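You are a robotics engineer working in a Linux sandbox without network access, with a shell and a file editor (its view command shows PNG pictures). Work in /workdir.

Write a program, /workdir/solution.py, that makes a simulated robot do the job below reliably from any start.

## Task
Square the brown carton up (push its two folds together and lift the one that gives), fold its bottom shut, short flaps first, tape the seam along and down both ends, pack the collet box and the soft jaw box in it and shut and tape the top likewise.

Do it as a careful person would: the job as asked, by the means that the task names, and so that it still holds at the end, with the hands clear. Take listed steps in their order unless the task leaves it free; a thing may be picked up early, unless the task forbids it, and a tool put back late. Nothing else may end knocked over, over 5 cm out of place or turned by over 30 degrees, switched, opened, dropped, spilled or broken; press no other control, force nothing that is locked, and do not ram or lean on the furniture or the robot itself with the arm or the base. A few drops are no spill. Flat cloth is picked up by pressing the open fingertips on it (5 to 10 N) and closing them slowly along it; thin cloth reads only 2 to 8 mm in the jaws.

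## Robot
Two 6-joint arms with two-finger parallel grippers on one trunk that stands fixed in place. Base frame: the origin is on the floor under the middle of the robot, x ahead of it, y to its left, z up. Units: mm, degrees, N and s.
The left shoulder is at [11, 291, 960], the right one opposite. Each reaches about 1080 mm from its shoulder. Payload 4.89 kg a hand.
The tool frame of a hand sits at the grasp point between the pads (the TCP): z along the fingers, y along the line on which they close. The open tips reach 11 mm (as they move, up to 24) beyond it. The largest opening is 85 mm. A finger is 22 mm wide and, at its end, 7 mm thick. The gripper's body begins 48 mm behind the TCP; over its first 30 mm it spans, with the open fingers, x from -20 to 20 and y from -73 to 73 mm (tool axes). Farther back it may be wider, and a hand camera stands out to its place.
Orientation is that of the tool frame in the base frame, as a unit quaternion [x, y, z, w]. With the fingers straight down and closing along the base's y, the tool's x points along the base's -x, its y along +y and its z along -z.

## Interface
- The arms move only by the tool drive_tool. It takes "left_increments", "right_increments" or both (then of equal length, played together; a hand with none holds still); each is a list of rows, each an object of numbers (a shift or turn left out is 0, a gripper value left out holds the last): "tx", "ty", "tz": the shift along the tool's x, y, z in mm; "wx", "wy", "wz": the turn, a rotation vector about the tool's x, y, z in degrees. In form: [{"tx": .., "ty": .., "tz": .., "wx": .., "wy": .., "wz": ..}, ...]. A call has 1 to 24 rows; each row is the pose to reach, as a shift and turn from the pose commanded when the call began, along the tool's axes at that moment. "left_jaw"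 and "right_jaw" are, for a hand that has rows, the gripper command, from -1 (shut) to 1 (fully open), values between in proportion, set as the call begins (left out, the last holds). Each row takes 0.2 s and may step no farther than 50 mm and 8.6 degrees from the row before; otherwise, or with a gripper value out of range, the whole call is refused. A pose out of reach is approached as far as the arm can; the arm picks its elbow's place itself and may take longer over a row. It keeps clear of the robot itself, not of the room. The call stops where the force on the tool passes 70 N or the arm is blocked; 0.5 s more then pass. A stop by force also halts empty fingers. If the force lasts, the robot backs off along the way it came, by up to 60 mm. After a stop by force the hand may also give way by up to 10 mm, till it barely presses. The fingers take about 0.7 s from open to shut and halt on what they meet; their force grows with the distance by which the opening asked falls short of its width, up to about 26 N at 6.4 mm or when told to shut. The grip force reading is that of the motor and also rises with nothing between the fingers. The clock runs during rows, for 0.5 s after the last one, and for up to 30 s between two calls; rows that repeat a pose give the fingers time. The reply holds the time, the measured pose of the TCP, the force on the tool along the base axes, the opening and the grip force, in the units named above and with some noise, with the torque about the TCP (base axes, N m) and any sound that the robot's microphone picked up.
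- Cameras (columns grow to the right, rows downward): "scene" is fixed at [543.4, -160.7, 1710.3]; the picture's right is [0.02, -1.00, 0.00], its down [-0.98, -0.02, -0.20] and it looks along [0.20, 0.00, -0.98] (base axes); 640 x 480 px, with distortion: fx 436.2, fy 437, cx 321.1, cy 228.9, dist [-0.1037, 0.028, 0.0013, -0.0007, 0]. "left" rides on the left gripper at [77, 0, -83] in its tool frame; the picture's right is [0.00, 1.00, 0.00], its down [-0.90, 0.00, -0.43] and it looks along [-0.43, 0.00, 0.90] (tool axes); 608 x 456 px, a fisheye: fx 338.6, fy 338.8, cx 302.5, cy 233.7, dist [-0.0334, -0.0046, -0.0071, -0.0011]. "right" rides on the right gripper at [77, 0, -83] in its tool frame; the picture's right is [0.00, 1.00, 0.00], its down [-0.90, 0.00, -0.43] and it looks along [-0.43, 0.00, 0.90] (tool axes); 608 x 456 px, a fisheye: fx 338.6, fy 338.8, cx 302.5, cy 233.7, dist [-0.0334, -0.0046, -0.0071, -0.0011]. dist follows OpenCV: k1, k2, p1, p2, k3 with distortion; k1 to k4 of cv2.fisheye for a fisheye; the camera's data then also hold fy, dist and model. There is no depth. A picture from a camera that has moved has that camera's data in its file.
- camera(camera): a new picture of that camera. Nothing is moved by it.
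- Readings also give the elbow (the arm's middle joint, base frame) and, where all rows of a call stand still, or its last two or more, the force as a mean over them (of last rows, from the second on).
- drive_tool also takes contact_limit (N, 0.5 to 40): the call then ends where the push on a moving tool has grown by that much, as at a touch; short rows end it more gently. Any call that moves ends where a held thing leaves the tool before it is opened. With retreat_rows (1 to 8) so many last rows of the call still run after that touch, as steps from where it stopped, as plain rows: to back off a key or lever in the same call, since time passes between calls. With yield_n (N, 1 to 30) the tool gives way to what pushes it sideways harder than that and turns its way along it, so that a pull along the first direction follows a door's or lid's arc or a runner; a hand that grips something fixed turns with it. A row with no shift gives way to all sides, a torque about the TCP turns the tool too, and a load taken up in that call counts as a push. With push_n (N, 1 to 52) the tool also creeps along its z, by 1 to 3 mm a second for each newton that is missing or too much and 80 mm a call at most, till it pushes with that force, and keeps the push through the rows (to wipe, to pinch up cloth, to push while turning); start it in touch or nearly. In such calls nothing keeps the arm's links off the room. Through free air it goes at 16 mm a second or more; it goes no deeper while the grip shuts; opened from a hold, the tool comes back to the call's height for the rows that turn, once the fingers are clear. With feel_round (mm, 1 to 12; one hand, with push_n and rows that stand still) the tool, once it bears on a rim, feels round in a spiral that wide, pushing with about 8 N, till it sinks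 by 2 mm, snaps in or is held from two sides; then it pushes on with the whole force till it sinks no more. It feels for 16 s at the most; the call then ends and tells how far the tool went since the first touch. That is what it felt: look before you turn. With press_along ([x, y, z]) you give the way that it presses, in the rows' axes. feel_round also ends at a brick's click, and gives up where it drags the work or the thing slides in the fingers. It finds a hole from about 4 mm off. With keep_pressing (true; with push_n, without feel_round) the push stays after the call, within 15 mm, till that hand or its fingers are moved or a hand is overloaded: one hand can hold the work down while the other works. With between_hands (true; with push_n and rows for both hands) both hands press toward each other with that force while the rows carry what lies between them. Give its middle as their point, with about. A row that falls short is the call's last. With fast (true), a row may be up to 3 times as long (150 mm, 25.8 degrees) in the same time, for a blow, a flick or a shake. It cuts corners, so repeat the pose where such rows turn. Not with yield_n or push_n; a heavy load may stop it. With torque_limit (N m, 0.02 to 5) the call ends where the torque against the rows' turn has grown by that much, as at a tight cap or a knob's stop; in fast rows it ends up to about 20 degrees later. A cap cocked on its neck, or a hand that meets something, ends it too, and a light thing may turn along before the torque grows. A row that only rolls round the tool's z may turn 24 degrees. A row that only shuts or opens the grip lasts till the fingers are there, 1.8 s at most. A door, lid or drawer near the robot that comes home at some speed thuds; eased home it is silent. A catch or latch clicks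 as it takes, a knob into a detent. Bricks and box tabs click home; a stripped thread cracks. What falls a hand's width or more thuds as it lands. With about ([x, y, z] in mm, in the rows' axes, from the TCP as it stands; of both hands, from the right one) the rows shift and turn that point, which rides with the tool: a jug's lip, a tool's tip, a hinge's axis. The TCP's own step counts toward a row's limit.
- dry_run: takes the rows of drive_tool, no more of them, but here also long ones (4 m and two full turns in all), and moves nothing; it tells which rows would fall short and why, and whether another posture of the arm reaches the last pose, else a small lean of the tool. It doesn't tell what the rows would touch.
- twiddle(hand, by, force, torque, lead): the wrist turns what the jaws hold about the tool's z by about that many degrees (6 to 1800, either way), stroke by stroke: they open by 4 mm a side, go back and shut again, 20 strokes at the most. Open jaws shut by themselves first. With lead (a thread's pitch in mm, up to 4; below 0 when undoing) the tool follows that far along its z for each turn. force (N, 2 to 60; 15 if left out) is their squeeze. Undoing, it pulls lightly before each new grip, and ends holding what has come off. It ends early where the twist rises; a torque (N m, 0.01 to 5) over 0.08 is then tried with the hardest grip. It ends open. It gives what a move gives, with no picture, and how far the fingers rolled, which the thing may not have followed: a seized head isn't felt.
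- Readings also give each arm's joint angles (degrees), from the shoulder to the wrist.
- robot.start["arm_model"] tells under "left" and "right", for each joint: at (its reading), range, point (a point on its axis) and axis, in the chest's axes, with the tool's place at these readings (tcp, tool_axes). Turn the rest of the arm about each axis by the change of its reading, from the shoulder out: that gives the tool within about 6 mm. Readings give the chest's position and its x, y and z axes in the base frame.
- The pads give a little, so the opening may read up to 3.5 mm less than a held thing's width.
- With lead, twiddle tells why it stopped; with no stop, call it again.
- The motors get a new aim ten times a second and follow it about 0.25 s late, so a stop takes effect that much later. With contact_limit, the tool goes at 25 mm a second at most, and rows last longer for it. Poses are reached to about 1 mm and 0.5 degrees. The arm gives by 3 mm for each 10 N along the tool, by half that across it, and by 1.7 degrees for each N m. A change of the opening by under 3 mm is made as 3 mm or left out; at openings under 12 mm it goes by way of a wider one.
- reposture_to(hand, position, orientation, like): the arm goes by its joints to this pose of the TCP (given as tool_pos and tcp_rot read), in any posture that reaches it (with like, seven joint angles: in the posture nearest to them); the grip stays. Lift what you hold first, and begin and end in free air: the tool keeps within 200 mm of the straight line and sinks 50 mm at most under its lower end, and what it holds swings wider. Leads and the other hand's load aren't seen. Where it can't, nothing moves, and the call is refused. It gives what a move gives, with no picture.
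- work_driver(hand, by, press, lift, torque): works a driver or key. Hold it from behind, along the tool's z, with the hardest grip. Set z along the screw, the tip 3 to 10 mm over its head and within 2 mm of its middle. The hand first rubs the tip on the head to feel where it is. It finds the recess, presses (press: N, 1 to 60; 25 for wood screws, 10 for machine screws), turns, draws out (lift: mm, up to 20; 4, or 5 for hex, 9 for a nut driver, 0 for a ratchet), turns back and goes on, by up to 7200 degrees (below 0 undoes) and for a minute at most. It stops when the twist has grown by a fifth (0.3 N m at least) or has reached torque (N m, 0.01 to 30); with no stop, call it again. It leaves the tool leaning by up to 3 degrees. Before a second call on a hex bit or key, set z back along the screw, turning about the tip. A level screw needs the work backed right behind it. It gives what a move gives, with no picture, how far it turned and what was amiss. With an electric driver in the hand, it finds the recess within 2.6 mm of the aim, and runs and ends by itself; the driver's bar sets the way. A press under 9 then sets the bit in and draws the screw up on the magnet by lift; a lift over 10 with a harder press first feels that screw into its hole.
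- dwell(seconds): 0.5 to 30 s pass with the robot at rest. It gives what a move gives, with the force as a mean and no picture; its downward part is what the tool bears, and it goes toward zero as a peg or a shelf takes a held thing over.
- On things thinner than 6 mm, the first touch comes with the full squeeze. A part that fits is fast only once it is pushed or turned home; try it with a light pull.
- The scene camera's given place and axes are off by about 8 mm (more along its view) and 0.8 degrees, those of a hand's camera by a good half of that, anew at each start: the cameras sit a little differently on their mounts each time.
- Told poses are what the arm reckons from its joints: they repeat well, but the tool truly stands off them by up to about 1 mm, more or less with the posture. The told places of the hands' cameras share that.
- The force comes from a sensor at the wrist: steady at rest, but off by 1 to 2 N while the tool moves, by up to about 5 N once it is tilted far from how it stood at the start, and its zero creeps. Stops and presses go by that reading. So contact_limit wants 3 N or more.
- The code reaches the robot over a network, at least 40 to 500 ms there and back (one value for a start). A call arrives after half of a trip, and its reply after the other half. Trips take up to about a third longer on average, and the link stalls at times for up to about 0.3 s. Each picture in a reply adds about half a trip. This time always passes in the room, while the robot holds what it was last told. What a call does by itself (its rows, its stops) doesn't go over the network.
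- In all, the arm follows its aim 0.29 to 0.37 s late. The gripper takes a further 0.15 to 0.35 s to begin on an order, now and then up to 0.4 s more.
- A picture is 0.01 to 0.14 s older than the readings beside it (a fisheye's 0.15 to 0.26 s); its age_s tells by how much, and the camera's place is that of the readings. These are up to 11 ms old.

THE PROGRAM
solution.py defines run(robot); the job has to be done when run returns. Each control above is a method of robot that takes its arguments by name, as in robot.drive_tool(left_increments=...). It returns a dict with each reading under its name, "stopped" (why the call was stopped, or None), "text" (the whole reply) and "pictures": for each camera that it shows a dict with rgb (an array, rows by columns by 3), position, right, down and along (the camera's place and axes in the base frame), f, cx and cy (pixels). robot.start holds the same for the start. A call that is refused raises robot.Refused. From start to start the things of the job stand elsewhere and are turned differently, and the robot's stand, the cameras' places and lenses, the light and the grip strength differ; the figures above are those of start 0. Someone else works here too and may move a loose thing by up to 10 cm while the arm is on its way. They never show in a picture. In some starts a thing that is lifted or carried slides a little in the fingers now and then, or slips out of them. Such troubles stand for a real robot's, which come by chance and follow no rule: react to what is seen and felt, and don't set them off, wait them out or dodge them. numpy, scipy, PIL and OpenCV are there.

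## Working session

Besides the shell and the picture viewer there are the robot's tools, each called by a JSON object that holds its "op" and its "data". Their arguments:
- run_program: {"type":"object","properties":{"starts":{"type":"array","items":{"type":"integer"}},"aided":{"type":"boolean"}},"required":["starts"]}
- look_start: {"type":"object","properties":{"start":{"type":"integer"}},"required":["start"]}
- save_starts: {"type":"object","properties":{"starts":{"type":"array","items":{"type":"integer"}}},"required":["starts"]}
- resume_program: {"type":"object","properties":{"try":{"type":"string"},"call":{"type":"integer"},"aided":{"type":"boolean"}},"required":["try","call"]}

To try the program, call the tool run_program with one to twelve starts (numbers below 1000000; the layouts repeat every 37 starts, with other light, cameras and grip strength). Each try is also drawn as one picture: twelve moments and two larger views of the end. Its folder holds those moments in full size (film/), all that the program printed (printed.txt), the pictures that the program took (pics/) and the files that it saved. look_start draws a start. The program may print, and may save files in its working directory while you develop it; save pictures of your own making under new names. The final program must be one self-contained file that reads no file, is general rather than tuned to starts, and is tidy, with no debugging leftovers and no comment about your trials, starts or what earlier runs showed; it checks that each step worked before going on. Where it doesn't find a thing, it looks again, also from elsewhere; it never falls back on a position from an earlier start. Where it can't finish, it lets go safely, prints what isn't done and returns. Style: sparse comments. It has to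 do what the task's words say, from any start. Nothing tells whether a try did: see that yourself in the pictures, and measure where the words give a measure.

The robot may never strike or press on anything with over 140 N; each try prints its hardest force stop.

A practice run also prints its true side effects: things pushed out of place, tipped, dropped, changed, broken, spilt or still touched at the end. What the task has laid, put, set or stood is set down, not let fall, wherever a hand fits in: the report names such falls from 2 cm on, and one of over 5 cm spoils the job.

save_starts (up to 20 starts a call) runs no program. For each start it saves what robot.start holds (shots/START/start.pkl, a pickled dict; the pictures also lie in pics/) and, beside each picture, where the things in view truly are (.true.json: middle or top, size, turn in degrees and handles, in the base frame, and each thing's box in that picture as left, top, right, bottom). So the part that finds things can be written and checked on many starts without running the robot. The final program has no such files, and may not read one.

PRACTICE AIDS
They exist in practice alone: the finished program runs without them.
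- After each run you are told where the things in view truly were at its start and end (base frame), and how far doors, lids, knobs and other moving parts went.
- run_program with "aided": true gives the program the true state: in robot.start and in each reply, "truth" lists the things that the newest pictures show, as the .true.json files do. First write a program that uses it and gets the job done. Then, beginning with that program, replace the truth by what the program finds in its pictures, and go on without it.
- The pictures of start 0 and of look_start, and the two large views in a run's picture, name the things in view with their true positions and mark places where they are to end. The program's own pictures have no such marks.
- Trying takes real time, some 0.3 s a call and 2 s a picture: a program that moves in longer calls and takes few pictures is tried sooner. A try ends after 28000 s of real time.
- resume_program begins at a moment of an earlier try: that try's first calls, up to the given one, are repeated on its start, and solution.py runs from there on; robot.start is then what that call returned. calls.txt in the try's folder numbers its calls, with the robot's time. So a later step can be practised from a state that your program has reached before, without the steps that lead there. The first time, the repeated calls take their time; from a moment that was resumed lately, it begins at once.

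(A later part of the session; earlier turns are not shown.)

{"op": "run_program", "data": {"starts": [97,137,200,201,202,203,204,205,207,209,210,212], "aided": true}}

```text
start 97: the program ran to its end; ended at 263 s after 112 calls; force stops 0; side effects: none; picture: runs/045_start97/film.png
truly, at the start (base frame, mm): brown carton middle [691.0, -64.0, 742.0], turned -49.0 degrees; collet box middle [563.0, 67.0, 758.0], turned 111.0 degrees; brown carton inside top [658.0, -93.0, 813.0], turned -49.0 degrees; soft jaw box middle [600.0, 187.0, 760.0], turned 109.0 degrees; brown carton back bottom flap middle [719.0, -226.0, 751.0], turned to 0.0 degrees (shut 90.0, open 0.0); brown carton front bottom flap middle [627.0, -120.0, 742.0], turned to 0.0 degrees (shut 90.0, open 0.0); brown carton back wall middle [784.0, -169.0, 751.0], turned to 178.0 degrees (shut 90.0, open 0.0); brown carton left bottom flap middle [610.0, -95.0, 748.0], turned to 0.0 degrees (shut 90.0, open 0.0); brown carton left wall middle [672.0, -41.0, 748.0], turned to 2.0 degrees (shut 90.0, open 0.0); brown carton back top flap middle [849.0, -112.0, 751.0], turned to 0.0 degrees (shut 90.0, open 0.0); brown carton front top flap middle [756.0, -7.0, 742.0], turned to 0.0 degrees (shut 90.0, open 0.0); brown carton left top flap middle [734.0, 13.0, 748.0], turned to 0.0 degrees (shut 90.0, open 0.0)
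truly, at the end (base frame, mm): brown carton middle [691.0, -64.0, 742.0], turned -49.0 degrees; collet box middle [545.0, 156.0, 758.0], turned 111.0 degrees; brown carton inside top [658.0, -93.0, 813.0], turned -49.0 degrees; soft jaw box middle [600.0, 187.0, 760.0], turned 109.0 degrees
truly, parts that move: brown carton back bottom flap turns from 90 (shut) to 0 (open) degrees: 0 at the start, 0 to 0 on the way, 0 at the end; brown carton front bottom flap turns from 90 (shut) to 0 (open) degrees: 0 at the start, 0 to 0 on the way, 0 at the end; brown carton back wall turns from 90 (shut) to 0 (open) degrees: 178 at the start, 178 to 178 on the way, 178 at the end; brown carton left bottom flap turns from 90 (shut) to 0 (open) degrees: 0 at the start, 0 to 0 on the way, 0 at the end; brown carton left wall turns from 90 (shut) to 0 (open) degrees: 2 at the start, 2 to 2 on the way, 2 at the end; brown carton back top flap turns from 90 (shut) to 0 (open) degrees: 0 at the start, 0 to 0 on the way, 0 at the end; brown carton front top flap turns from 90 (shut) to 0 (open) degrees: 0 at the start, 0 to 0 on the way, 0 at the end; brown carton left top flap turns from 90 (shut) to 0 (open) degrees: 0 at the start, 0 to 0 on the way, 0 at the end
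TROUBLE 121.1 the collet box could not be taken
TROUBLE 188.0 the collet box could not be taken
TROUBLE 255.3 the collet box could not be taken
GAVE UP in make_room the collet box could not be taken

start 137: the program ran to its end; ended at 1109 s after 474 calls; force stops 0; side effects: none; picture: runs/045_start137/film.png
truly, at the start (base frame, mm): brown carton middle [718.0, -202.0, 742.0], turned -45.0 degrees; collet box middle [470.0, -45.0, 758.0], turned 3.0 degrees; brown carton inside top [686.0, -233.0, 813.0], turned -45.0 degrees; soft jaw box middle [636.0, 85.0, 760.0], turned 75.0 degrees; brown carton back bottom flap middle [756.0, -362.0, 751.0], turned to 0.0 degrees (shut 90.0, open 0.0); brown carton front bottom flap middle [657.0, -263.0, 742.0], turned to 0.0 degrees (shut 90.0, open 0.0); brown carton left bottom flap middle [638.0, -239.0, 748.0], turned to 0.0 degrees (shut 90.0, open 0.0); brown carton back wall middle [817.0, -300.0, 751.0], turned to 178.0 degrees (shut 90.0, open 0.0); brown carton left wall middle [696.0, -180.0, 748.0], turned to 2.0 degrees (shut 90.0, open 0.0); brown carton back top flap middle [878.0, -239.0, 751.0], turned to 0.0 degrees (shut 90.0, open 0.0); brown carton left top flap middle [755.0, -122.0, 748.0], turned to 0.0 degrees (shut 90.0, open 0.0); brown carton front top flap middle [779.0, -140.0, 742.0], turned to 0.0 degrees (shut 90.0, open 0.0)
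truly, at the end (base frame, mm): brown carton middle [674.0, -55.0, 792.0], turned -46.0 degrees; brown carton left top flap middle [579.0, -59.0, 839.0], turned to 89.8 degrees (shut 90.0, open 0.0); brown carton left wall middle [553.0, -34.0, 792.0], turned to 88.1 degrees (shut 90.0, open 0.0); red tape gun middle [964.0, -315.0, 769.0], turned 124.0 degrees; brown carton front top flap middle [649.0, -80.0, 843.0], turned to 90.1 degrees (shut 90.0, open 0.0); brown carton back top flap middle [600.0, -133.0, 843.0], turned to 90.1 degrees (shut 90.0, open 0.0); brown carton back wall middle [575.0, -158.0, 792.0], turned to 91.9 degrees (shut 90.0, open 0.0); brown carton right top flap middle [670.0, -154.0, 839.0], turned to 89.8 degrees (shut 90.0, open 0.0); brown carton right wall middle [696.0, -179.0, 792.0], turned to 88.1 degrees (shut 90.0, open 0.0); leaflet middle [1003.0, -15.0, 873.0], turned -45.0 degrees
truly, parts that move: brown carton back bottom flap turns from 90 (shut) to 0 (open) degrees: 0 at the start, 0 to 90.3 on the way, 90 at the end; brown carton front bottom flap turns from 90 (shut) to 0 (open) degrees: 0 at the start, 0 to 90.4 on the way, 90 at the end; brown carton left bottom flap turns from 90 (shut) to 0 (open) degrees: 0 at the start, 0 to 151 on the way, 89.7 at the end; brown carton back wall turns from 90 (shut) to 0 (open) degrees: 178 at the start, 45 to 178 on the way, 91.9 at the end; brown carton left wall turns from 90 (shut) to 0 (open) degrees: 2 at the start, 2 to 135 on the way, 88.1 at the end; brown carton back top flap turns from 90 (shut) to 0 (open) degrees: 0 at the start, -48.3 to 90.3 on the way, 90.1 at the end; brown carton left top flap turns from 90 (shut) to 0 (open) degrees: 0 at the start, 0 to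 117.9 on the way, 89.8 at the end; brown carton front top flap turns from 90 (shut) to 0 (open) degrees: 0 at the start, -44.6 to 90.2 on the way, 90.1 at the end
TROUBLE 1030.8 the tape gun slipped out
TROUBLE 1076.3 the right arm fell short
TROUBLE 1104.5 the right arm fell short
GAVE UP in tape the right arm fell short

start 200: the program ran to its end; ended at 977 s after 423 calls; force stops 0; side effects: none; picture: runs/045_start200/film.png
truly, at the start (base frame, mm): brown carton middle [727.0, 47.0, 742.0], turned -62.0 degrees; collet box middle [502.0, 76.0, 758.0], turned -19.0 degrees; brown carton inside top [688.0, 26.0, 813.0], turned -62.0 degrees; soft jaw box middle [647.0, 238.0, 760.0], turned 76.0 degrees; brown carton back bottom flap middle [718.0, -117.0, 751.0], turned to 0.0 degrees (shut 90.0, open 0.0); brown carton front bottom flap middle [651.0, 6.0, 742.0], turned to 0.0 degrees (shut 90.0, open 0.0); brown carton back wall middle [794.0, -76.0, 751.0], turned to 178.0 degrees (shut 90.0, open 0.0); brown carton left bottom flap middle [641.0, 34.0, 748.0], turned to 0.0 degrees (shut 90.0, open 0.0); brown carton left wall middle [713.0, 73.0, 748.0], turned to 2.0 degrees (shut 90.0, open 0.0); brown carton back top flap middle [870.0, -36.0, 751.0], turned to 0.0 degrees (shut 90.0, open 0.0); brown carton left top flap middle [786.0, 112.0, 748.0], turned to 0.0 degrees (shut 90.0, open 0.0); brown carton front top flap middle [803.0, 88.0, 742.0], turned to 0.0 degrees (shut 90.0, open 0.0); red tape gun middle [975.0, -245.0, 769.0], turned 74.0 degrees; leaflet middle [990.0, 201.0, 873.0], turned -43.0 degrees
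truly, at the end (base frame, mm): brown carton middle [716.0, 44.0, 792.0], turned -46.0 degrees
truly, parts that move: brown carton back bottom flap turns from 90 (shut) to 0 (open) degrees: 0 at the start, 0 to 90.4 on the way, 90 at the end; brown carton front bottom flap turns from 90 (shut) to 0 (open) degrees: 0 at the start, 0 to 90.3 on the way, 90 at the end; brown carton back wall turns from 90 (shut) to 0 (open) degrees: 178 at the start, 45 to 178 on the way, 92.4 at the end; brown carton left bottom flap turns from 90 (shut) to 0 (open) degrees: 0 at the start, 0 to 152.2 on the way, 89.7 at the end; brown carton left wall turns from 90 (shut) to 0 (open) degrees: 2 at the start, 2 to 135 on the way, 87.6 at the end; brown carton back top flap turns from 90 (shut) to 0 (open) degrees: 0 at the start, -50.5 to 90.3 on the way, 90.1 at the end; brown carton left top flap turns from 90 (shut) to 0 (open) degrees: 0 at the start, 0 to 117.3 on the way, 89.9 at the end; brown carton front top flap turns from 90 (shut) to 0 (open) degrees: 0 at the start, -41.4 to 90.3 on the way, 90.2 at the end
all done

start 201: the program ran to its end; ended at 1141 s after 452 calls; force stops 0; side effects: none; picture: runs/045_start201/film.png
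truly, at the start (base frame, mm): brown carton middle [797.0, -132.0, 742.0], turned -50.0 degrees; collet box middle [610.0, 23.0, 758.0], turned -132.0 degrees; brown carton inside top [763.0, -161.0, 813.0], turned -50.0 degrees; soft jaw box middle [808.0, 167.0, 760.0], turned -14.0 degrees; brown carton back bottom flap middle [822.0, -294.0, 751.0], turned to 0.0 degrees (shut 90.0, open 0.0); brown carton front bottom flap middle [731.0, -188.0, 742.0], turned to 0.0 degrees (shut 90.0, open 0.0); brown carton left bottom flap middle [715.0, -162.0, 748.0], turned to 0.0 degrees (shut 90.0, open 0.0); brown carton left wall middle [778.0, -109.0, 748.0], turned to 2.0 degrees (shut 90.0, open 0.0)
truly, at the end (base frame, mm): brown carton middle [743.0, 12.0, 792.0], turned -45.0 degrees
truly, parts that move: brown carton back bottom flap turns from 90 (shut) to 0 (open) degrees: 0 at the start, 0 to 90.4 on the way, 90 at the end; brown carton front bottom flap turns from 90 (shut) to 0 (open) degrees: 0 at the start, 0 to 90.4 on the way, 90 at the end; brown carton left bottom flap turns from 90 (shut) to 0 (open) degrees: 0 at the start, 0 to 147.8 on the way, 89.7 at the end; brown carton left wall turns from 90 (shut) to 0 (open) degrees: 2 at the start, 2 to 135 on the way, 88 at the end; brown carton left top flap turns from 90 (shut) to 0 (open) degrees: 0 at the start, 0 to 117.2 on the way, 89.9 at the end; brown carton front top flap turns from 90 (shut) to 0 (open) degrees: 0 at the start, -43.2 to 90.3 on the way, 90.2 at the end; brown carton back wall turns from 90 (shut) to 0 (open) degrees: 178 at the start, 45 to 178 on the way, 92 at the end; brown carton back top flap turns from 90 (shut) to 0 (open) degrees: 0 at the start, -48.1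 to 90.3 on the way, 90.1 at the end
all done

start 202: the program ran to its end; ended at 960 s after 400 calls; force stops 0; side effects: none; picture: runs/045_start202/film.png
truly, at the start (base frame, mm): brown carton middle [718.0, 11.0, 742.0], turned -45.0 degrees; collet box middle [460.0, 163.0, 758.0], turned 17.0 degrees; brown carton inside top [686.0, -21.0, 813.0], turned -45.0 degrees; soft jaw box middle [651.0, 279.0, 760.0], turned 53.0 degrees; brown carton left bottom flap middle [638.0, -26.0, 748.0], turned to 0.0 degrees (shut 90.0, open 0.0); brown carton front bottom flap middle [657.0, -50.0, 742.0], turned to 0.0 degrees (shut 90.0, open 0.0); brown carton back bottom flap middle [756.0, -149.0, 751.0], turned to 0.0 degrees (shut 90.0, open 0.0); brown carton left wall middle [696.0, 32.0, 748.0], turned to 2.0 degrees (shut 90.0, open 0.0); brown carton left top flap middle [755.0, 90.0, 748.0], turned to 0.0 degrees (shut 90.0, open 0.0); brown carton back wall middle [817.0, -88.0, 751.0], turned to 178.0 degrees (shut 90.0, open 0.0); brown carton front top flap middle [779.0, 72.0, 742.0], turned to 0.0 degrees (shut 90.0, open 0.0); leaflet middle [1003.0, 197.0, 873.0], turned -45.0 degrees
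truly, at the end (base frame, mm): brown carton middle [739.0, 25.0, 792.0], turned -46.0 degrees
truly, parts that move: brown carton left bottom flap turns from 90 (shut) to 0 (open) degrees: 0 at the start, 0 to 154 on the way, 89.7 at the end; brown carton front bottom flap turns from 90 (shut) to 0 (open) degrees: 0 at the start, 0 to 90.4 on the way, 90 at the end; brown carton back bottom flap turns from 90 (shut) to 0 (open) degrees: 0 at the start, 0 to 90.4 on the way, 90 at the end; brown carton left wall turns from 90 (shut) to 0 (open) degrees: 2 at the start, 2 to 135 on the way, 88 at the end; brown carton left top flap turns from 90 (shut) to 0 (open) degrees: 0 at the start, 0 to 116.7 on the way, 89.9 at the end; brown carton back wall turns from 90 (shut) to 0 (open) degrees: 178 at the start, 45 to 178 on the way, 92 at the end; brown carton front top flap turns from 90 (shut) to 0 (open) degrees: 0 at the start, -42.8 to 90.3 on the way, 90.2 at the end; brown carton back top flap turns from 90 (shut) to 0 (open) degrees: 0 at the start, -49.2 to 90.3 on the way, 90.1 at the end
all done

start 203: the program ran to its end; ended at 1022 s after 456 calls; force stops 1, the hardest at 75 N; side effects: none; picture: runs/045_start203/film.png
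truly, at the start (base frame, mm): brown carton middle [782.0, -153.0, 742.0], turned -67.0 degrees; collet box middle [547.0, -38.0, 758.0], turned -147.0 degrees; brown carton inside top [740.0, -170.0, 813.0], turned -67.0 degrees; soft jaw box middle [540.0, 91.0, 760.0], turned 36.0 degrees; brown carton back bottom flap middle [756.0, -315.0, 751.0], turned to 0.0 degrees (shut 90.0, open 0.0); brown carton front bottom flap middle [702.0, -186.0, 742.0], turned to 0.0 degrees (shut 90.0, open 0.0); brown carton left bottom flap middle [694.0, -157.0, 748.0], turned to 0.0 degrees (shut 90.0, open 0.0); brown carton right bottom flap middle [771.0, -342.0, 744.0], turned to -0.0 degrees (shut 90.0, open 0.0); brown carton back wall middle [836.0, -282.0, 751.0], turned to 178.0 degrees (shut 90.0, open 0.0); brown carton left wall middle [770.0, -125.0, 748.0], turned to 2.0 degrees (shut 90.0, open 0.0); brown carton right wall middle [847.0, -310.0, 744.0], turned to 2.0 degrees (shut 90.0, open 0.0); brown carton back top flap middle [915.0, -249.0, 751.0], turned to 0.0 degrees (shut 90.0, open 0.0); brown carton left top flap middle [846.0, -93.0, 748.0], turned to 0.0 degrees (shut 90.0, open 0.0); brown carton front top flap middle [861.0, -120.0, 742.0], turned to 0.0 degrees (shut 90.0, open 0.0); brown carton right top flap middle [923.0, -278.0, 744.0], turned to -0.0 degrees (shut 90.0, open 0.0)
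truly, at the end (base frame, mm): brown carton middle [666.0, -30.0, 792.0], turned -45.0 degrees; collet box middle [594.0, -49.0, 765.0], turned -137.0 degrees; soft jaw box middle [650.0, -106.0, 767.0], turned 45.0 degrees; brown carton left top flap middle [571.0, -35.0, 840.0], turned to 88.5 degrees (shut 90.0, open 0.0); brown carton left wall middle [545.0, -10.0, 792.0], turned to 87.5 degrees (shut 90.0, open 0.0); brown carton front top flap middle [646.0, -49.0, 866.0], turned to 50.7 degrees (shut 90.0, open 0.0); brown carton back top flap middle [588.0, -116.0, 866.0], turned to 50.3 degrees (shut 90.0, open 0.0); red tape gun middle [1082.0, -246.0, 769.0], turned 168.0 degrees; brown carton left bottom flap middle [571.0, -35.0, 745.0], turned to 89.7 degrees (shut 90.0, open 0.0); brown carton back wall middle [568.0, -135.0, 792.0], turned to 92.5 degrees (shut 90.0, open 0.0); brown carton right top flap middle [663.0, -131.0, 840.0], turned to 88.5 degrees (shut 90.0, open 0.0); brown carton right wall middle [689.0, -155.0, 792.0], turned to 87.5 degrees (shut 90.0, open 0.0); leaflet middle [987.0, 30.0, 873.0], turned -44.0 degrees
truly, parts that move: brown carton back bottom flap turns from 90 (shut) to 0 (open) degrees: 0 at the start, 0 to 90.3 on the way, 90 at the end; brown carton front bottom flap turns from 90 (shut) to 0 (open) degrees: 0 at the start, 0 to 90.3 on the way, 90 at the end; brown carton left bottom flap turns from 90 (shut) to 0 (open) degrees: 0 at the start, 0 to 147.3 on the way, 89.7 at the end; brown carton right bottom flap turns from 90 (shut) to 0 (open) degrees: -0 at the start, -0 to 150.5 on the way, 89.7 at the end; brown carton back wall turns from 90 (shut) to 0 (open) degrees: 178 at the start, 45 to 178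 on the way, 92.5 at the end; brown carton left wall turns from 90 (shut) to 0 (open) degrees: 2 at the start, 2 to 135 on the way, 87.5 at the end; brown carton right wall turns from 90 (shut) to 0 (open) degrees: 2 at the start, 2 to 135 on the way, 87.5 at the end; brown carton back top flap turns from 90 (shut) to 0 (open) degrees: 0 at the start, -49.8 to 87.3 on the way, 50.3 at the end
TROUBLE 196.5 the flat carton does not come to the work spot
TROUBLE 227.9 a move was stopped
TROUBLE 979.0 the right arm fell short
TROUBLE 998.6 the right arm fell short
TROUBLE 1018.2 the right arm fell short
GAVE UP in tape the right arm fell short

start 204: the program ran to its end; ended at 942 s after 398 calls; force stops 0; side effects: none; picture: runs/045_start204/film.png
truly, at the start (base frame, mm): brown carton middle [699.0, -109.0, 742.0], turned -67.0 degrees; collet box middle [488.0, 60.0, 758.0], turned -138.0 degrees; brown carton inside top [658.0, -127.0, 813.0], turned -67.0 degrees; soft jaw box middle [664.0, 155.0, 760.0], turned -66.0 degrees; brown carton back bottom flap middle [676.0, -272.0, 751.0], turned to 0.0 degrees (shut 90.0, open 0.0); brown carton back wall middle [755.0, -237.0, 751.0], turned to 178.0 degrees (shut 90.0, open 0.0); brown carton back top flap middle [834.0, -203.0, 751.0], turned to 0.0 degrees (shut 90.0, open 0.0); brown carton front bottom flap middle [620.0, -143.0, 742.0], turned to 0.0 degrees (shut 90.0, open 0.0); brown carton left bottom flap middle [612.0, -114.0, 748.0], turned to 0.0 degrees (shut 90.0, open 0.0); brown carton left wall middle [687.0, -81.0, 748.0], turned to 2.0 degrees (shut 90.0, open 0.0); brown carton front top flap middle [778.0, -75.0, 742.0], turned to 0.0 degrees (shut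 90.0, open 0.0); brown carton left top flap middle [763.0, -48.0, 748.0], turned to 0.0 degrees (shut 90.0, open 0.0); red tape gun middle [953.0, -328.0, 769.0], turned 67.0 degrees
truly, at the end (base frame, mm): brown carton middle [689.0, -41.0, 792.0], turned -46.0 degrees
truly, parts that move: brown carton back bottom flap turns from 90 (shut) to 0 (open) degrees: 0 at the start, 0 to 90.4 on the way, 90 at the end; brown carton back wall turns from 90 (shut) to 0 (open) degrees: 178 at the start, 45 to 178 on the way, 91.7 at the end; brown carton back top flap turns from 90 (shut) to 0 (open) degrees: 0 at the start, -50.3 to 90.3 on the way, 90.1 at the end; brown carton front bottom flap turns from 90 (shut) to 0 (open) degrees: 0 at the start, 0 to 90.4 on the way, 90 at the end; brown carton left bottom flap turns from 90 (shut) to 0 (open) degrees: 0 at the start, 0 to 152.1 on the way, 89.7 at the end; brown carton left wall turns from 90 (shut) to 0 (open) degrees: 2 at the start, 2 to 135 on the way, 88.3 at the end; brown carton front top flap turns from 90 (shut) to 0 (open) degrees: 0 at the start, -40.9 to 90.3 on the way, 90.2 at the end; brown carton left top flap turns from 90 (shut) to 0 (open) degrees: 0 at the start, 0 to 118 on the way, 89.9 at the end
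all done

start 205: the program ran to its end; ended at 999 s after 402 calls; force stops 0; side effects: none; picture: runs/045_start205/film.png
truly, at the start (base frame, mm): brown carton middle [718.0, -131.0, 742.0], turned -45.0 degrees; collet box middle [503.0, 51.0, 758.0], turned 139.0 degrees; brown carton inside top [686.0, -162.0, 813.0], turned -45.0 degrees; soft jaw box middle [669.0, 106.0, 760.0], turned 47.0 degrees; brown carton left bottom flap middle [638.0, -168.0, 748.0], turned to 0.0 degrees (shut 90.0, open 0.0); brown carton front bottom flap middle [657.0, -192.0, 742.0], turned to 0.0 degrees (shut 90.0, open 0.0); brown carton left wall middle [696.0, -110.0, 748.0], turned to 2.0 degrees (shut 90.0, open 0.0); brown carton left top flap middle [755.0, -51.0, 748.0], turned to 0.0 degrees (shut 90.0, open 0.0); brown carton back bottom flap middle [756.0, -291.0, 751.0], turned to 0.0 degrees (shut 90.0, open 0.0); brown carton front top flap middle [779.0, -70.0, 742.0], turned to 0.0 degrees (shut 90.0, open 0.0); brown carton back wall middle [817.0, -230.0, 751.0], turned to 178.0 degrees (shut 90.0, open 0.0); leaflet middle [1003.0, 56.0, 873.0], turned -45.0 degrees
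truly, at the end (base frame, mm): brown carton middle [699.0, -33.0, 792.0], turned -44.0 degrees
truly, parts that move: brown carton left bottom flap turns from 90 (shut) to 0 (open) degrees: 0 at the start, 0 to 147.3 on the way, 89.7 at the end; brown carton front bottom flap turns from 90 (shut) to 0 (open) degrees: 0 at the start, 0 to 90.4 on the way, 90 at the end; brown carton left wall turns from 90 (shut) to 0 (open) degrees: 2 at the start, 2 to 135 on the way, 87.9 at the end; brown carton left top flap turns from 90 (shut) to 0 (open) degrees: 0 at the start, 0 to 118.7 on the way, 89.9 at the end; brown carton back bottom flap turns from 90 (shut) to 0 (open) degrees: 0 at the start, 0 to 90.4 on the way, 90 at the end; brown carton front top flap turns from 90 (shut) to 0 (open) degrees: 0 at the start, -50 to 90.3 on the way, 90.2 at the end; brown carton back wall turns from 90 (shut) to 0 (open) degrees: 178 at the start, 45 to 178 on the way, 92.1 at the end; brown carton back top flap turns from 90 (shut) to 0 (open) degrees: 0 at the start, -41.5 to 90.3 on the way, 90.1 at the end
all done

start 207: the program ran to its end; ended at 993 s after 431 calls; force stops 1, the hardest at 75 N; side effects: none; picture: runs/045_start207/film.png
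truly, at the start (base frame, mm): brown carton middle [814.0, -1.0, 742.0], turned -67.0 degrees; collet box middle [589.0, 45.0, 758.0], turned 159.0 degrees; brown carton inside top [773.0, -19.0, 813.0], turned -67.0 degrees; soft jaw box middle [714.0, 211.0, 760.0], turned 108.0 degrees; brown carton back bottom flap middle [790.0, -163.0, 751.0], turned to 0.0 degrees (shut 90.0, open 0.0); brown carton front bottom flap middle [735.0, -35.0, 742.0], turned to 0.0 degrees (shut 90.0, open 0.0); brown carton back wall middle [870.0, -129.0, 751.0], turned to 178.0 degrees (shut 90.0, open 0.0); brown carton left bottom flap middle [726.0, -6.0, 748.0], turned to 0.0 degrees (shut 90.0, open 0.0); brown carton left wall middle [802.0, 27.0, 748.0], turned to 2.0 degrees (shut 90.0, open 0.0); brown carton back top flap middle [949.0, -95.0, 751.0], turned to 0.0 degrees (shut 90.0, open 0.0); brown carton left top flap middle [877.0, 60.0, 748.0], turned to 0.0 degrees (shut 90.0, open 0.0); red tape gun middle [1018.0, -285.0, 769.0], turned 60.0 degrees; brown carton front top flap middle [893.0, 34.0, 742.0], turned to 0.0 degrees (shut 90.0, open 0.0)
truly, at the end (base frame, mm): brown carton middle [736.0, 3.0, 792.0], turned -46.0 degrees
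truly, parts that move: brown carton back bottom flap turns from 90 (shut) to 0 (open) degrees: 0 at the start, 0 to 90.3 on the way, 90 at the end; brown carton front bottom flap turns from 90 (shut) to 0 (open) degrees: 0 at the start, 0 to 90.3 on the way, 90 at the end; brown carton back wall turns from 90 (shut) to 0 (open) degrees: 178 at the start, 45 to 178 on the way, 92.3 at the end; brown carton left bottom flap turns from 90 (shut) to 0 (open) degrees: 0 at the start, 0 to 148.8 on the way, 89.7 at the end; brown carton left wall turns from 90 (shut) to 0 (open) degrees: 2 at the start, 2 to 135 on the way, 87.7 at the end; brown carton back top flap turns from 90 (shut) to 0 (open) degrees: 0 at the start, -41.8 to 90.3 on the way, 90.1 at the end; brown carton left top flap turns from 90 (shut) to 0 (open) degrees: 0 at the start, 0 to 115.6 on the way, 89.9 at the end; brown carton front top flap turns from 90 (shut) to 0 (open) degrees: 0 at the start, -49.5 to 90.3 on the way, 90.2 at the end
TROUBLE 164.6 a move was stopped
all done

start 209: the program ran to its end; ended at 166 s after 82 calls; force stops 0; side effects: none; picture: runs/045_start209/film.png
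truly, at the start (base frame, mm): brown carton middle [824.0, -95.0, 742.0], turned -45.0 degrees; collet box middle [670.0, 4.0, 758.0], turned 146.0 degrees; brown carton inside top [792.0, -127.0, 813.0], turned -45.0 degrees; soft jaw box middle [788.0, 119.0, 760.0], turned 46.0 degrees; brown carton left bottom flap middle [744.0, -132.0, 748.0], turned to 0.0 degrees (shut 90.0, open 0.0); brown carton front bottom flap middle [763.0, -157.0, 742.0], turned to 0.0 degrees (shut 90.0, open 0.0)
truly, at the end (base frame, mm): brown carton middle [824.0, -95.0, 742.0], turned -45.0 degrees; collet box middle [670.0, 4.0, 758.0], turned 146.0 degrees; brown carton inside top [792.0, -127.0, 813.0], turned -45.0 degrees; soft jaw box middle [788.0, 119.0, 760.0], turned 46.0 degrees
truly, parts that move: brown carton left bottom flap turns from 90 (shut) to 0 (open) degrees: 0 at the start, 0 to 0 on the way, 0 at the end; brown carton front bottom flap turns from 90 (shut) to 0 (open) degrees: 0 at the start, 0 to 0 on the way, 0 at the end; brown carton left wall turns from 90 (shut) to 0 (open) degrees: 2 at the start, 2 to 2 on the way, 2 at the end; brown carton left top flap turns from 90 (shut) to 0 (open) degrees: 0 at the start, 0 to 0 on the way, 0 at the end; brown carton front top flap turns from 90 (shut) to 0 (open) degrees: 0 at the start, 0 to 0 on the way, 0 at the end; brown carton back wall turns from 90 (shut) to 0 (open) degrees: 178 at the start, 178 to 178 on the way, 178 at the end; brown carton back bottom flap turns from 90 (shut) to 0 (open) degrees: 0 at the start, 0 to 0 on the way, 0 at the end; brown carton back top flap turns from 90 (shut) to 0 (open) degrees: 0 at the start, 0 to 0 on the way, 0 at the end
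TROUBLE 87.8 the soft jaw box is not seen from near
TROUBLE 123.6 the soft jaw box is not seen from near
TROUBLE 159.2 the soft jaw box is not seen from near
GAVE UP in make_room the soft jaw box is not seen from near

start 210: the program ran to its end; ended at 1055 s after 429 calls; force stops 0; side effects: none; picture: runs/045_start210/film.png
truly, at the start (base frame, mm): brown carton middle [753.0, -166.0, 742.0], turned -45.0 degrees; collet box middle [573.0, -124.0, 758.0], turned 37.0 degrees; brown carton inside top [722.0, -198.0, 813.0], turned -45.0 degrees; soft jaw box middle [515.0, 46.0, 760.0], turned 132.0 degrees; brown carton back bottom flap middle [791.0, -326.0, 751.0], turned to 0.0 degrees (shut 90.0, open 0.0); brown carton front bottom flap middle [692.0, -227.0, 742.0], turned to 0.0 degrees (shut 90.0, open 0.0); brown carton left bottom flap middle [673.0, -203.0, 748.0], turned to 0.0 degrees (shut 90.0, open 0.0); brown carton back wall middle [852.0, -265.0, 751.0], turned to 178.0 degrees (shut 90.0, open 0.0); brown carton left wall middle [732.0, -145.0, 748.0], turned to 2.0 degrees (shut 90.0, open 0.0); brown carton left top flap middle [790.0, -87.0, 748.0], turned to 0.0 degrees (shut 90.0, open 0.0); brown carton back top flap middle [913.0, -204.0, 751.0], turned to 0.0 degrees (shut 90.0, open 0.0); brown carton front top flap middle [814.0, -105.0, 742.0], turned to 0.0 degrees (shut 90.0, open 0.0)
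truly, at the end (base frame, mm): brown carton middle [695.0, -10.0, 792.0], turned -46.0 degrees
truly, parts that move: brown carton back bottom flap turns from 90 (shut) to 0 (open) degrees: 0 at the start, 0 to 90.3 on the way, 90 at the end; brown carton front bottom flap turns from 90 (shut) to 0 (open) degrees: 0 at the start, 0 to 90.4 on the way, 90 at the end; brown carton left bottom flap turns from 90 (shut) to 0 (open) degrees: 0 at the start, 0 to 148.7 on the way, 89.7 at the end; brown carton back wall turns from 90 (shut) to 0 (open) degrees: 178 at the start, 45 to 178 on the way, 91.7 at the end; brown carton left wall turns from 90 (shut) to 0 (open) degrees: 2 at the start, 2 to 135 on the way, 88.3 at the end; brown carton left top flap turns from 90 (shut) to 0 (open) degrees: 0 at the start, 0 to 117 on the way, 90 at the end; brown carton back top flap turns from 90 (shut) to 0 (open) degrees: 0 at the start, -41.7 to 90.3 on the way, 90.2 at the end; brown carton front top flap turns from 90 (shut) to 0 (open) degrees: 0 at the start, -49 to 90.3 on the way, 90.3 at the end
all done

start 212: the program ran to its end; ended at 844 s after 349 calls; force stops 0; side effects: none; picture: runs/045_start212/film.png
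truly, at the start (base frame, mm): brown carton middle [801.0, -7.0, 742.0], turned -47.0 degrees; collet box middle [603.0, 211.0, 758.0], turned -97.0 degrees; brown carton inside top [769.0, -38.0, 813.0], turned -47.0 degrees; soft jaw box middle [746.0, 283.0, 760.0], turned 82.0 degrees; brown carton left bottom flap middle [721.0, -42.0, 748.0], turned to 0.0 degrees (shut 90.0, open 0.0); brown carton front bottom flap middle [738.0, -66.0, 742.0], turned to 0.0 degrees (shut 90.0, open 0.0); brown carton back bottom flap middle [834.0, -168.0, 751.0], turned to 0.0 degrees (shut 90.0, open 0.0); brown carton left wall middle [781.0, 15.0, 748.0], turned to 2.0 degrees (shut 90.0, open 0.0); brown carton back wall middle [897.0, -109.0, 751.0], turned to 178.0 degrees (shut 90.0, open 0.0); brown carton left top flap middle [841.0, 71.0, 748.0], turned to 0.0 degrees (shut 90.0, open 0.0); leaflet middle [1003.0, 144.0, 873.0], turned -44.0 degrees
truly, at the end (base frame, mm): brown carton middle [744.0, 17.0, 792.0], turned -45.0 degrees; collet box middle [673.0, -4.0, 765.0], turned -135.0 degrees; brown carton inside top [693.0, -34.0, 748.0], turned -45.0 degrees; soft jaw box middle [746.0, 283.0, 760.0], turned 82.0 degrees
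truly, parts that move: brown carton left bottom flap turns from 90 (shut) to 0 (open) degrees: 0 at the start, 0 to 151 on the way, 89.8 at the end; brown carton front bottom flap turns from 90 (shut) to 0 (open) degrees: 0 at the start, 0 to 90.4 on the way, 90.1 at the end; brown carton back bottom flap turns from 90 (shut) to 0 (open) degrees: 0 at the start, 0 to 90.3 on the way, 90 at the end; brown carton left wall turns from 90 (shut) to 0 (open) degrees: 2 at the start, 2 to 135 on the way, 88 at the end; brown carton back wall turns from 90 (shut) to 0 (open) degrees: 178 at the start, 45 to 178 on the way, 92 at the end; brown carton left top flap turns from 90 (shut) to 0 (open) degrees: 0 at the start, 0 to 0 on the way, 0 at the end; brown carton front top flap turns from 90 (shut) to 0 (open) degrees: 0 at the start, -44.4 to 2 on the way, -23.7 at the end; brown carton back top flap turns from 90 (shut) to 0 (open) degrees: 0 at the start, -46 to 0.7 on the way, -24.7 at the end
TROUBLE 731.4 the soft jaw box is not seen from near
TROUBLE 784.2 the soft jaw box is not seen from near
TROUBLE 836.9 the soft jaw box is not seen from near
GAVE UP in pack the soft jaw box is not seen from near
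```

```bash
cd /workdir
echo 97; head -12 runs/045_start97/log.txt | cut -c1-170; echo 203; sed -n '/== 2/,/== 3/p' runs/045_start203/log.txt | cut -c1-170; echo 207;  sed -n '/== 2/,/== 3/p' runs/045_start207/log.txt | cut -c1-170
```

```text
97
== 0 survey call 0
calibrate t48 n24 [ 737.2 -116.4  -48.4] 775 0.0 
survey t48 n24 [672.3 -86. ] [1102.1 -232.5   47.1] 
== 1 make_room call 24
collet box t56 n27 (array([563.1,  67.9, 111.9]), array([105.,  48.,  36.])) [563.0, 67.0, 758.0] 
  took 0.0 t68 L [ 0.5 -0.5 -0.7] R [0.8 0.3 0.2] lw=2 c=[691, -64, 742] y=-49 t=0
collet box t82 n37 (array([543.7, 156.8, 111.3]), array([105.,  48.,  36.])) [545.0, 156.0, 758.0] 
collet box t97 n43 (array([544.8, 157.1, 111.3]), array([105.,  48.,  36.])) [545.0, 156.0, 758.0] 
collet box t112 n49 (array([545. , 157. , 111.3]), array([105.,  48.,  36.])) [545.0, 156.0, 758.0] 
TROUBLE t121 n52 the collet box could not be taken 
collet box t134 n59 (array([545. , 157. , 111.4]), array([105.,  48.,  36.])) [545.0, 156.0, 758.0] 
collet box t149 n65 (array([545.1, 157. , 111.3]), array([105.,  48.,  36.])) [545.0, 156.0, 758.0] 
203
== 2 square call 66
flat t144 n70 [ 807.6 -217. ] -68.1 
  dragged 759.5 t152 L [-0.3  0.1  0.8] R [ 0.6 -1.6  5. ] lw=2 c=[669, -74, 742] y=-71 t=0
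flat t156 n77 [ 690.8 -140.2] -72.0 
  dragged 759.5 t164 L [-0.5  0.1  0.4] R [-1.   1.4  5.4] lw=2 c=[630, -79, 742] y=-57 t=0
flat t168 n84 [ 667.  -137.6] -57.46 
  dragged 759.7 t175 L [-0.9 -0.6  0.9] R [0.8 1.3 6.8] lw=2 c=[621, -84, 742] y=-51 t=0
flat t179 n91 [ 663.8 -138. ] -51.78 
  dragged 759.7 t185 L [-0.4 -0.2  0.9] R [0.7 0.6 6.3] lw=2 c=[620, -85, 742] y=-50 t=0
flat t189 n98 [ 663.7 -138. ] -50.78 
  dragged 759.6 t195 L [-1.   0.1 -0.1] R [-0.1 -1.5  6.6] lw=2 c=[618, -86, 742] y=-48 t=0
TROUBLE t196 n102 the flat carton does not come to the work spot 
flat t209 n109 [ 662.8 -138.4] -49.06 
  squeezed t222 L [-36.1   0.9   7.1] R [35.6  0.2 -0.1] lw=2 c=[617, -86, 743] y=-48 t=1
  STOP t 227.9 stopped in row 24 (right hand): the force on the tool passed its limit
TROUBLE t228 n115 a move was stopped 
flat t245 n123 [ 642.  -122.8] -50.05 
  dragged 759.4 t251 L [ 0.3 -0.4 -1. ] R [-1.4  0.8  6. ] lw=2 c=[612, -89, 742] y=-45 t=0
flat t255 n130 [ 661.1 -138.2] -45.5 
  squeezed t269 L [-41.    1.8  10.8] R [36.8  0.8  0. ] lw=4 c=[612, -89, 742] y=-45 t=0
  lifted t280 L [-7.4  0.6 -4.7] R [10.3 -0.1  3. ] lw=135 c=[612, -86, 760] y=-45 t=10
carton t298 n144 0 [612.8 -87.3 -45.3  86.9   0.2   2.8   0.5  -0.1] 94 0.12 | true [613.  -87.5] lw=87 c=None y=None t=None
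== 3 stand_up call 144
207
== 2 square call 54
flat t123 n58 [841.8 -65.5] -66.66 
  dragged 760.1 t131 L [0.6 0.4 0.1] R [-1.2 -0.6  6.5] lw=2 c=[706, -30, 742] y=-52 t=0
flat t135 n65 [748.8 -85.2] -52.23 
  dragged 759.8 t141 L [0.2 0.1 0.6] R [-0.3  0.8  6.2] lw=2 c=[696, -35, 742] y=-48 t=0
flat t145 n72 [742.3 -88. ] -48.5 
  squeezed t159 L [-41.1  -1.5   9.7] R [38.3 -0.5  0.3] lw=2 c=[696, -37, 742] y=-49 t=0
  STOP t 164.6 stopped in row 24 (right hand): the force on the tool passed its limit
TROUBLE t165 n78 a move was stopped 
flat t181 n86 [724. -76.] -48.8 
  dragged 759.7 t187 L [-0.1 -0.2 -0.4] R [-1.2 -0.2  6.8] lw=2 c=[689, -37, 742] y=-46 t=0
flat t191 n93 [737.9 -87.4] -45.83 
  squeezed t204 L [-43.6   1.1  10.5] R [39.2 -0.4  0.8] lw=4 c=[690, -37, 742] y=-46 t=0
  lifted t215 L [-9.3 -0.7  0.3] R [10.7  0.4  2.5] lw=135 c=[688, -35, 760] y=-46 t=10
carton t232 n106 0 [689.7 -37.  -45.9  86.4  -0.9   1.4   1.4   0.4] 134 0.03 | true [690. -37.] lw=86 c=None y=None t=None
== 3 stand_up call 106
```

```bash
cd /workdir; echo 137; sed -n '/== 9/,$p' runs/045_start137/log.txt | cut -c1-190; echo 203;  sed -n '/== 9/,$p' runs/045_start203/log.txt | cut -c1-170; grep -h -E "^grip|thud" runs/045_start137/log.txt runs/045_start203/log.txt | cut -c1-100
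```

```text
137
== 9 tape call 372
gun t882 n375 [1011.5 -438.1   53.3] [1012.0, -439.0, 769.0] 54.0 
grip t904 n383 [-42.1  45.7   0.6   5.5] 35 0.1 {'yaw': 107.0, 'tilt': 105} 
  laid [ 0.8 -0.6  5.5] t914 L [-0.8 -0.2 -1. ] R [-1.   2.  -0.4] btf=50 ftf=51 ltf=88 lw=88 rtf=88 c=[673, -54, 792] y=-46 t=90
gun t926 n392 [1014.5 -435.2   52.8] [1015.0, -436.0, 769.0] 53.0 
grip t948 n400 [-42.3  24.6   0.9   4.1] 32 0.0 {'yaw': 135.0, 'tilt': 90} 
carton t951 n403 3 [ 624.3 -107.8  -45.7   94.    50.    89.9   50.7   89.5] 112 0.03 | true [ 623.5 -106. ] btf=50 ftf=51 ltf=88 lw=88 rtf=88 c=[673, -54, 792] y=-46 t=90
  [135 -46 135] [135.8   1.1 -47.6] w22.1                                t961 L [1.5 0.2 9.2] R [-0.8  2.7 -2.1] btf=85 ftf=85 lw=88 c=[673, -54, 792] y=-46 t=90
  [102 -46 135] [112.9   0.3 -47.5] w22.1                            rip t964 L [-4.  -0.5  6. ] R [-0.7 -0.3 -2. ] btf=81 ftf=81 lw=88 c=[673, -54, 792] y=-46 t=90
  [109.4 -46.  135. ] [112.8   0.5 -48.7] w22.1                           rip  t966 L [-2.6 -0.5 10.1] R [ 3.8 -0.8 -1.6] ftf=88 lw=88 c=[673, -54, 792] y=-46 t=90
  [108.2 -46.  135. ] [112.6   0.3 -48.6] w22.1                          rip   t967 L [-2.5 -0.2  9.6] R [ 5.7  0.3 -1.2] lw=88 c=[673, -54, 792] y=-46 t=90
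  [108.2 -12.  135. ] [112.5   0.8 -14.8] w22.1                      rip   rip t969 L [-2.5 -0.   9.4] R [ 3.8 -0.3 -1.8] lw=88 c=[673, -54, 792] y=-46 t=90
  [45  7 66] [48.9 -0.1 10.4] w22.1            rip   rip  rip, rip t978 L [-1.1  0.1  7.5] R [ 1.6 -1.2  6.8] lw=88 c=[673, -54, 792] y=-46 t=90
  STOP t 980.1 stopped in row 3 (left hand): the held thing left the tool; the comman
grip t986 n418 [-41.2  24.4   0.8   3.1] 30 0.0 {'yaw': -45.0, 'tilt': 90} 
  [45  7 66] [48.  -0.3 11.5] w22.1         rip   rip  rip, rip    t988 L [-2.4  1.8  8.2] R [ 0.9 -0.8  8.5] lw=88 c=[673, -54, 792] y=-46 t=90
  [-99.1   7.   45. ] [-95.5  -0.7  10.5] w22.1  rip    rip, rip, rip, rip rip t994 L [-2.4  1.8  8.4] R [ 0.6 -0.8  5.9] lw=88 c=[673, -54, 792] y=-46 t=90
  [-127.1   -7.    24. ] [-127.6    0.5   -8.2] w22.1 rip    rip, rip, rip, rip rip  t998 L [-2.6  1.5  8.2] R [ 0.6 -0.8 -1.5] lw=88 c=[673, -54, 792] y=-46 t=90
grip t998 n423 [-41.8  24.3   0.8   2.4] 32 0.0 {'yaw': -45.0, 'tilt': 90} 
  [-102   -7   24] [-118.6   -0.1   -7.8] w22.1    rip, rip, rip, rip rip  rip t1001 L [0.7 2.1 0. ] R [-0.4  0.1  0.6] lw=88 c=[674, -54, 792] y=-46 t=90
  [-115.1   -7.    24. ] [-117.1   -0.7   -7.9] w22.1   rip, rip, rip, rip rip  rip  t1002 L [-1.6  1.5  8.1] R [-3.6  0.9 -0.1] lw=88 c=[674, -54, 792] y=-46 t=90
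  [-113.9   -7.    24. ] [-117.    -0.6   -8.3] w22.1  rip, rip, rip, rip rip  rip   t1003 L [-1.2  1.3  8.3] R [-5.3 -0.1  0.5] lw=88 c=[674, -54, 792] y=-46 t=90
  [-125.6  -22.    24. ] [-125.    -0.3  -21.5] w22.1 rip, rip, rip, rip rip  rip    t1005 L [-0.5  2.5  8.5] R [0.2 0.4 0.4] lw=88 c=[674, -54, 792] y=-46 t=90
  [-102  -22   24] [-117.8   -0.4  -21.4] w22.1  rip, rip, rip rip  rip    rip t1007 L [0.5 1.7 0.5] R [-0.1  0.4 -0.7] lw=88 c=[674, -54, 792] y=-46 t=90
  [-114.3  -22.    24. ] [-117.3    0.7  -24.2] w22.1 rip, rip, rip rip  rip    rip  t1008 L [-0.4  1.5  7.6] R [-6.4 -0.7  0.9] lw=88 c=[674, -54, 792] y=-46 t=90
  [-114.3  -49.    24. ] [-117.1    1.   -49.8] w22.1  rip, rip rip  rip    rip  rip t1010 L [-0.2  1.2  7.9] R [-5.4  0.2  1.7] lw=88 c=[674, -54, 792] y=-46 t=90
  MSG t 1013.6 heard snap
  [-118.3  -45.    56. ] [-120.6    0.2  -46.2] w22.1  snap t1014 L [-0.1  2.8  8.1] R [-3.5 -0.1  0.2] lw=88 c=[674, -55, 792] y=-46 t=90
  STOP t 1020.5 stopped in row 22 (right hand): the held thing left the tool; the comm
  [220.  45. 128.] [220.7   1.   44.2] w0.0  snap   t1020 L [ 0.   2.5 -1.4] R [-1.6  0.3  4.1] lw=88 c=[674, -55, 792] y=-46 t=90
carton t1031 n441 3 [ 625.1 -107.7  -45.4   93.9   90.2   89.9   89.5   89.8] 94 0.18 | true [ 624.5 -106.5] lw=88 c=[674, -55, 792] y=-46 t=90
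TROUBLE t1031 n441 the tape gun slipped out 
poor t1052 n451 [ 624.3 -105. ] -46.03 76 0.3 
carton t1052 n451 3 [ 624.3 -105.   -46.    92.    91.    89.8   88.7   89.8] 76 0.3 | true [ 624.5 -106.5] lw=88 c=[674, -55, 792] y=-46 t=90
poor t1060 n455 [ 625.  -105.8] -45.46 77 0.29 
carton t1060 n455 3 [ 625.  -105.8  -45.5   92.3   90.8   89.8   88.5   89.8] 82 0.3 | true [ 624.5 -106.5] lw=88 c=[674, -55, 792] y=-46 t=90
gun t1073 n458 [ 964.3 -315.6  123.1] [964.0, -315.0, 769.0] 124.0 
  MSG t 1076.3 right hand out of reach, approached as far as the arm can row 7 (row 7: joint 3 at its end (1 is at the shoulder); short by 8.0 mm and 6.0 degrees)
TROUBLE t1076 n459 the right arm fell short 
  MSG t 1080.6 right hand out of reach, approached as far as the arm can row 2 (row 2: joint 3 at its end (1 is at the shoulder); short by 11.0 mm and 0.0 degrees)
poor t1088 n467 [ 625.2 -106.2] -45.3 84 0.26 
carton t1088 n467 3 [ 625.2 -106.2  -45.3   92.8   91.1   89.8   88.6   89.8] 84 0.26 | true [ 624.5 -106.5] lw=88 c=[674, -55, 792] y=-46 t=90
gun t1101 n470 [ 963.  -314.   122.9] [964.0, -315.0, 769.0] 124.0 
  MSG t 1104.5 right hand out of reach, approached as far as the arm can row 8 (row 8: joint 3 at its end (1 is at the shoulder); short by 9.0 mm and 6.0 degrees)
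TROUBLE t1104 n471 the right arm fell short 
  MSG t 1108.8 right hand out of reach, approached as far as the arm can row 2 (row 2: joint 3 at its end (1 is at the shoulder); short by 11.0 mm and 0.0 degrees)
203
== 9 tape call 427
gun t977 n430 [1080.7 -247.8  167. ] [1082.0, -246.0, 769.0] 168.0 
  MSG t 979.0 right hand out of reach, approached as far as the arm can row 2 (row 2: joint 3 at its end (1 is at the shoulder); short by 4.0 mm and 1.0 degrees)
TROUBLE t979 n431 the right arm fell short 
  MSG t 983.2 right hand out of reach, approached as far as the arm can row 2 (row 2: joint 3 at its end (1 is at the shoulder); short by 11.0 mm and 0.0 degrees)
carton t989 n438 3 [616.9 -81.9 -46.2  93.7  51.7  90.1  51.   89.9] 159 0.01 | true [617.  -82.5] btf=50 ftf=51 lw=88 c=[666, -30, 792] y=-45 t=90
gun t996 n441 [1080.2 -247.4  167.2] [1082.0, -246.0, 769.0] 168.0 
  MSG t 998.6 right hand out of reach, approached as far as the arm can row 3 (row 3: joint 3 at its end (1 is at the shoulder); short by 19.0 mm and 5.0 degrees)
TROUBLE t999 n442 the right arm fell short 
  MSG t 1002.9 right hand out of reach, approached as far as the arm can row 2 (row 2: joint 3 at its end (1 is at the shoulder); short by 11.0 mm and 0.0 degrees)
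carton t1009 n449 3 [616.7 -81.7 -46.2  93.6  51.5  90.7  51.2  90.3] 161 0.01 | true [617.  -82.5] btf=50 ftf=51 lw=88 c=[666, -30, 792] y=-45 t=90
gun t1016 n452 [1080.  -247.1  167.2] [1082.0, -246.0, 769.0] 168.0 
  MSG t 1018.2 right hand out of reach, approached as far as the arm can row 3 (row 3: joint 3 at its end (1 is at the shoulder); short by 19.0 mm and 5.0 degrees)
TROUBLE t1018 n453 the right arm fell short 
  MSG t 1022.4 right hand out of reach, approached as far as the arm can row 2 (row 2: joint 3 at its end (1 is at the shoulder); short by 11.0 mm and 0.0 degrees)
grip t402 n177 [-41.4  24.6   1.    3.8] 30 0.0 {'yaw': 136.0, 'tilt': 89} 
grip t437 n194 [-40.9  24.4   0.8   2.8] 28 0.0 {'yaw': -38.0, 'tilt': 90} 
grip t450 n199 [-41.1  24.4   0.8   2.1] 30 0.0 {'yaw': -40.0, 'tilt': 90} 
grip t904 n383 [-42.1  45.7   0.6   5.5] 35 0.1 {'yaw': 107.0, 'tilt': 105} 
grip t948 n400 [-42.3  24.6   0.9   4.1] 32 0.0 {'yaw': 135.0, 'tilt': 90} 
grip t986 n418 [-41.2  24.4   0.8   3.1] 30 0.0 {'yaw': -45.0, 'tilt': 90} 
grip t998 n423 [-41.8  24.3   0.8   2.4] 32 0.0 {'yaw': -45.0, 'tilt': 90} 
grip t482 n223 [-42.   25.2   1.    2.4] 34 0.0 {'yaw': 135.0, 'tilt': 90} 
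grip t518 n240 [-41.   25.1   0.8   1.6] 34 0.0 {'yaw': -39.0, 'tilt': 90} 
grip t530 n245 [-41.5  24.9   0.9   1.1] 34 0.0 {'yaw': -39.0, 'tilt': 90} 
  MSG t 556.7 heard thud
```

```bash
cd /workdir; grep -B6 -A6 "thud" runs/045_start203/log.txt | cut -c1-190; grep -E "^gun" runs/045_start203/log.txt | cut -c1-100; echo; for s in 137 200 201 202 203 204 205 207 210 212; do echo $s $(grep -E "^grip" runs/045_start$s/log.txt | awk '{print $5}' | tr '\n' ' ') thuds $(grep -c thud runs/045_start$s/log.txt); grep -E "STOP" runs/045_start$s/log.txt | grep -v -E "row [345] " | cut -c1-80; done
```

```text
  [-109.9  -22.    24. ] [-113.4    0.2  -23.6] w22.0 ip, rip, rip rip  rip     rip  t541 L [ 1.9  0.5 13.7] R [-4.9 -1.   0.6] lw=87 c=[570, -147, 861] y=-36 t=90
  [-109.9  -49.    24. ] [-113.2    1.   -49.6] w22.0 rip, rip rip  rip     rip  rip t542 L [ 2.2  1.  13.9] R [-5.1 -1.   2.1] lw=87 c=[570, -147, 861] y=-36 t=90
  MSG t 546.0 heard snap
  [-113.9  -45.    56. ] [-116.6    0.6  -45.3] w22.0  snap t546 L [ 2.2  0.6 14. ] R [-3.2  0.2  0.9] lw=87 c=[570, -147, 861] y=-36 t=90
  [220.  45. 128.] [220.6   3.7  42.5] w22.0  snap   t553 L [1.  0.  1.3] R [-1.4 -0.8  2.1] lw=87 c=[572, -149, 861] y=-36 t=90
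  STOP t 556.7 stopped in row 17 (right hand): the held thing left the tool; the comm
  MSG t 556.7 heard thud
carton t570 n266 1 [616.3 -92.4 -36.3  88.3  88.4  90.   86.5  90. ] 97 0.12 | true [616.5 -92.5] lw=87 c=[572, -149, 861] y=-36 t=90
taped  [36.9 36.7 36.7 35.9 36.5 28.  27.9 28.4] 
taped  [38.9 38.4 37.8 37.4 36.9 27.5 26.5 27.7] 
== 6 turn_over call 266
  pinched t581 L [-15.6  -1.9   1.4] R [15.   2.9 -0.4] lw=88 c=[572, -150, 862] y=-36 t=90
  carried t584 L [-11.8   6.4  -0.7] R [13.7 -6.3  0. ] lw=88 c=[544, -110, 870] y=-71 t=90
gun t431 n204 [1114.8 -363.7   34.6] [1117.0, -363.0, 769.0] 35.0 
gun t460 n215 [1055.5 -333.    33.9] [1057.0, -333.0, 769.0] 34.0 
gun t977 n430 [1080.7 -247.8  167. ] [1082.0, -246.0, 769.0] 168.0 
gun t996 n441 [1080.2 -247.4  167.2] [1082.0, -246.0, 769.0] 168.0 
gun t1016 n452 [1080.  -247.1  167.2] [1082.0, -246.0, 769.0] 168.0 

137 24.6 24.4 24.4 45.7 24.6 24.4 24.3 thuds 0
  STOP t 341.1 stopped in row 6 (right hand): the held thing left the tool; the 
  STOP t 1020.5 stopped in row 22 (right hand): the held thing left the tool; th
200 25.8 25.8 25.7 25.8 25.4 25.6 thuds 0
  STOP t 487.7 stopped in row 1 (right hand): the held thing left the tool; the 
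201 31.8 31.7 34.4 50.3 27.7 27.6 27.5 thuds 0
202 25.1 24.8 24.9 25.1 24.7 24.9 thuds 0
  STOP t 82.0 stopped in row 19 (left hand): the held thing left the tool; the c
203 25.2 25.1 24.9 thuds 1
  STOP t 227.9 stopped in row 24 (right hand): the force on the tool passed its 
  STOP t 556.7 stopped in row 17 (right hand): the held thing left the tool; the
204 25.4 25. 25.1 25.3 24.8 24.9 thuds 0
205 24.8 25. 24.6 25.2 25.5 25.3 thuds 0
207 25.5 25.6 25.5 25.2 25. 25. thuds 0
  STOP t 164.6 stopped in row 24 (right hand): the force on the tool passed its 
210 25.3 24.6 25. 25.8 25.3 25.6 thuds 0
212 24.2 24.1 24. thuds 0
```

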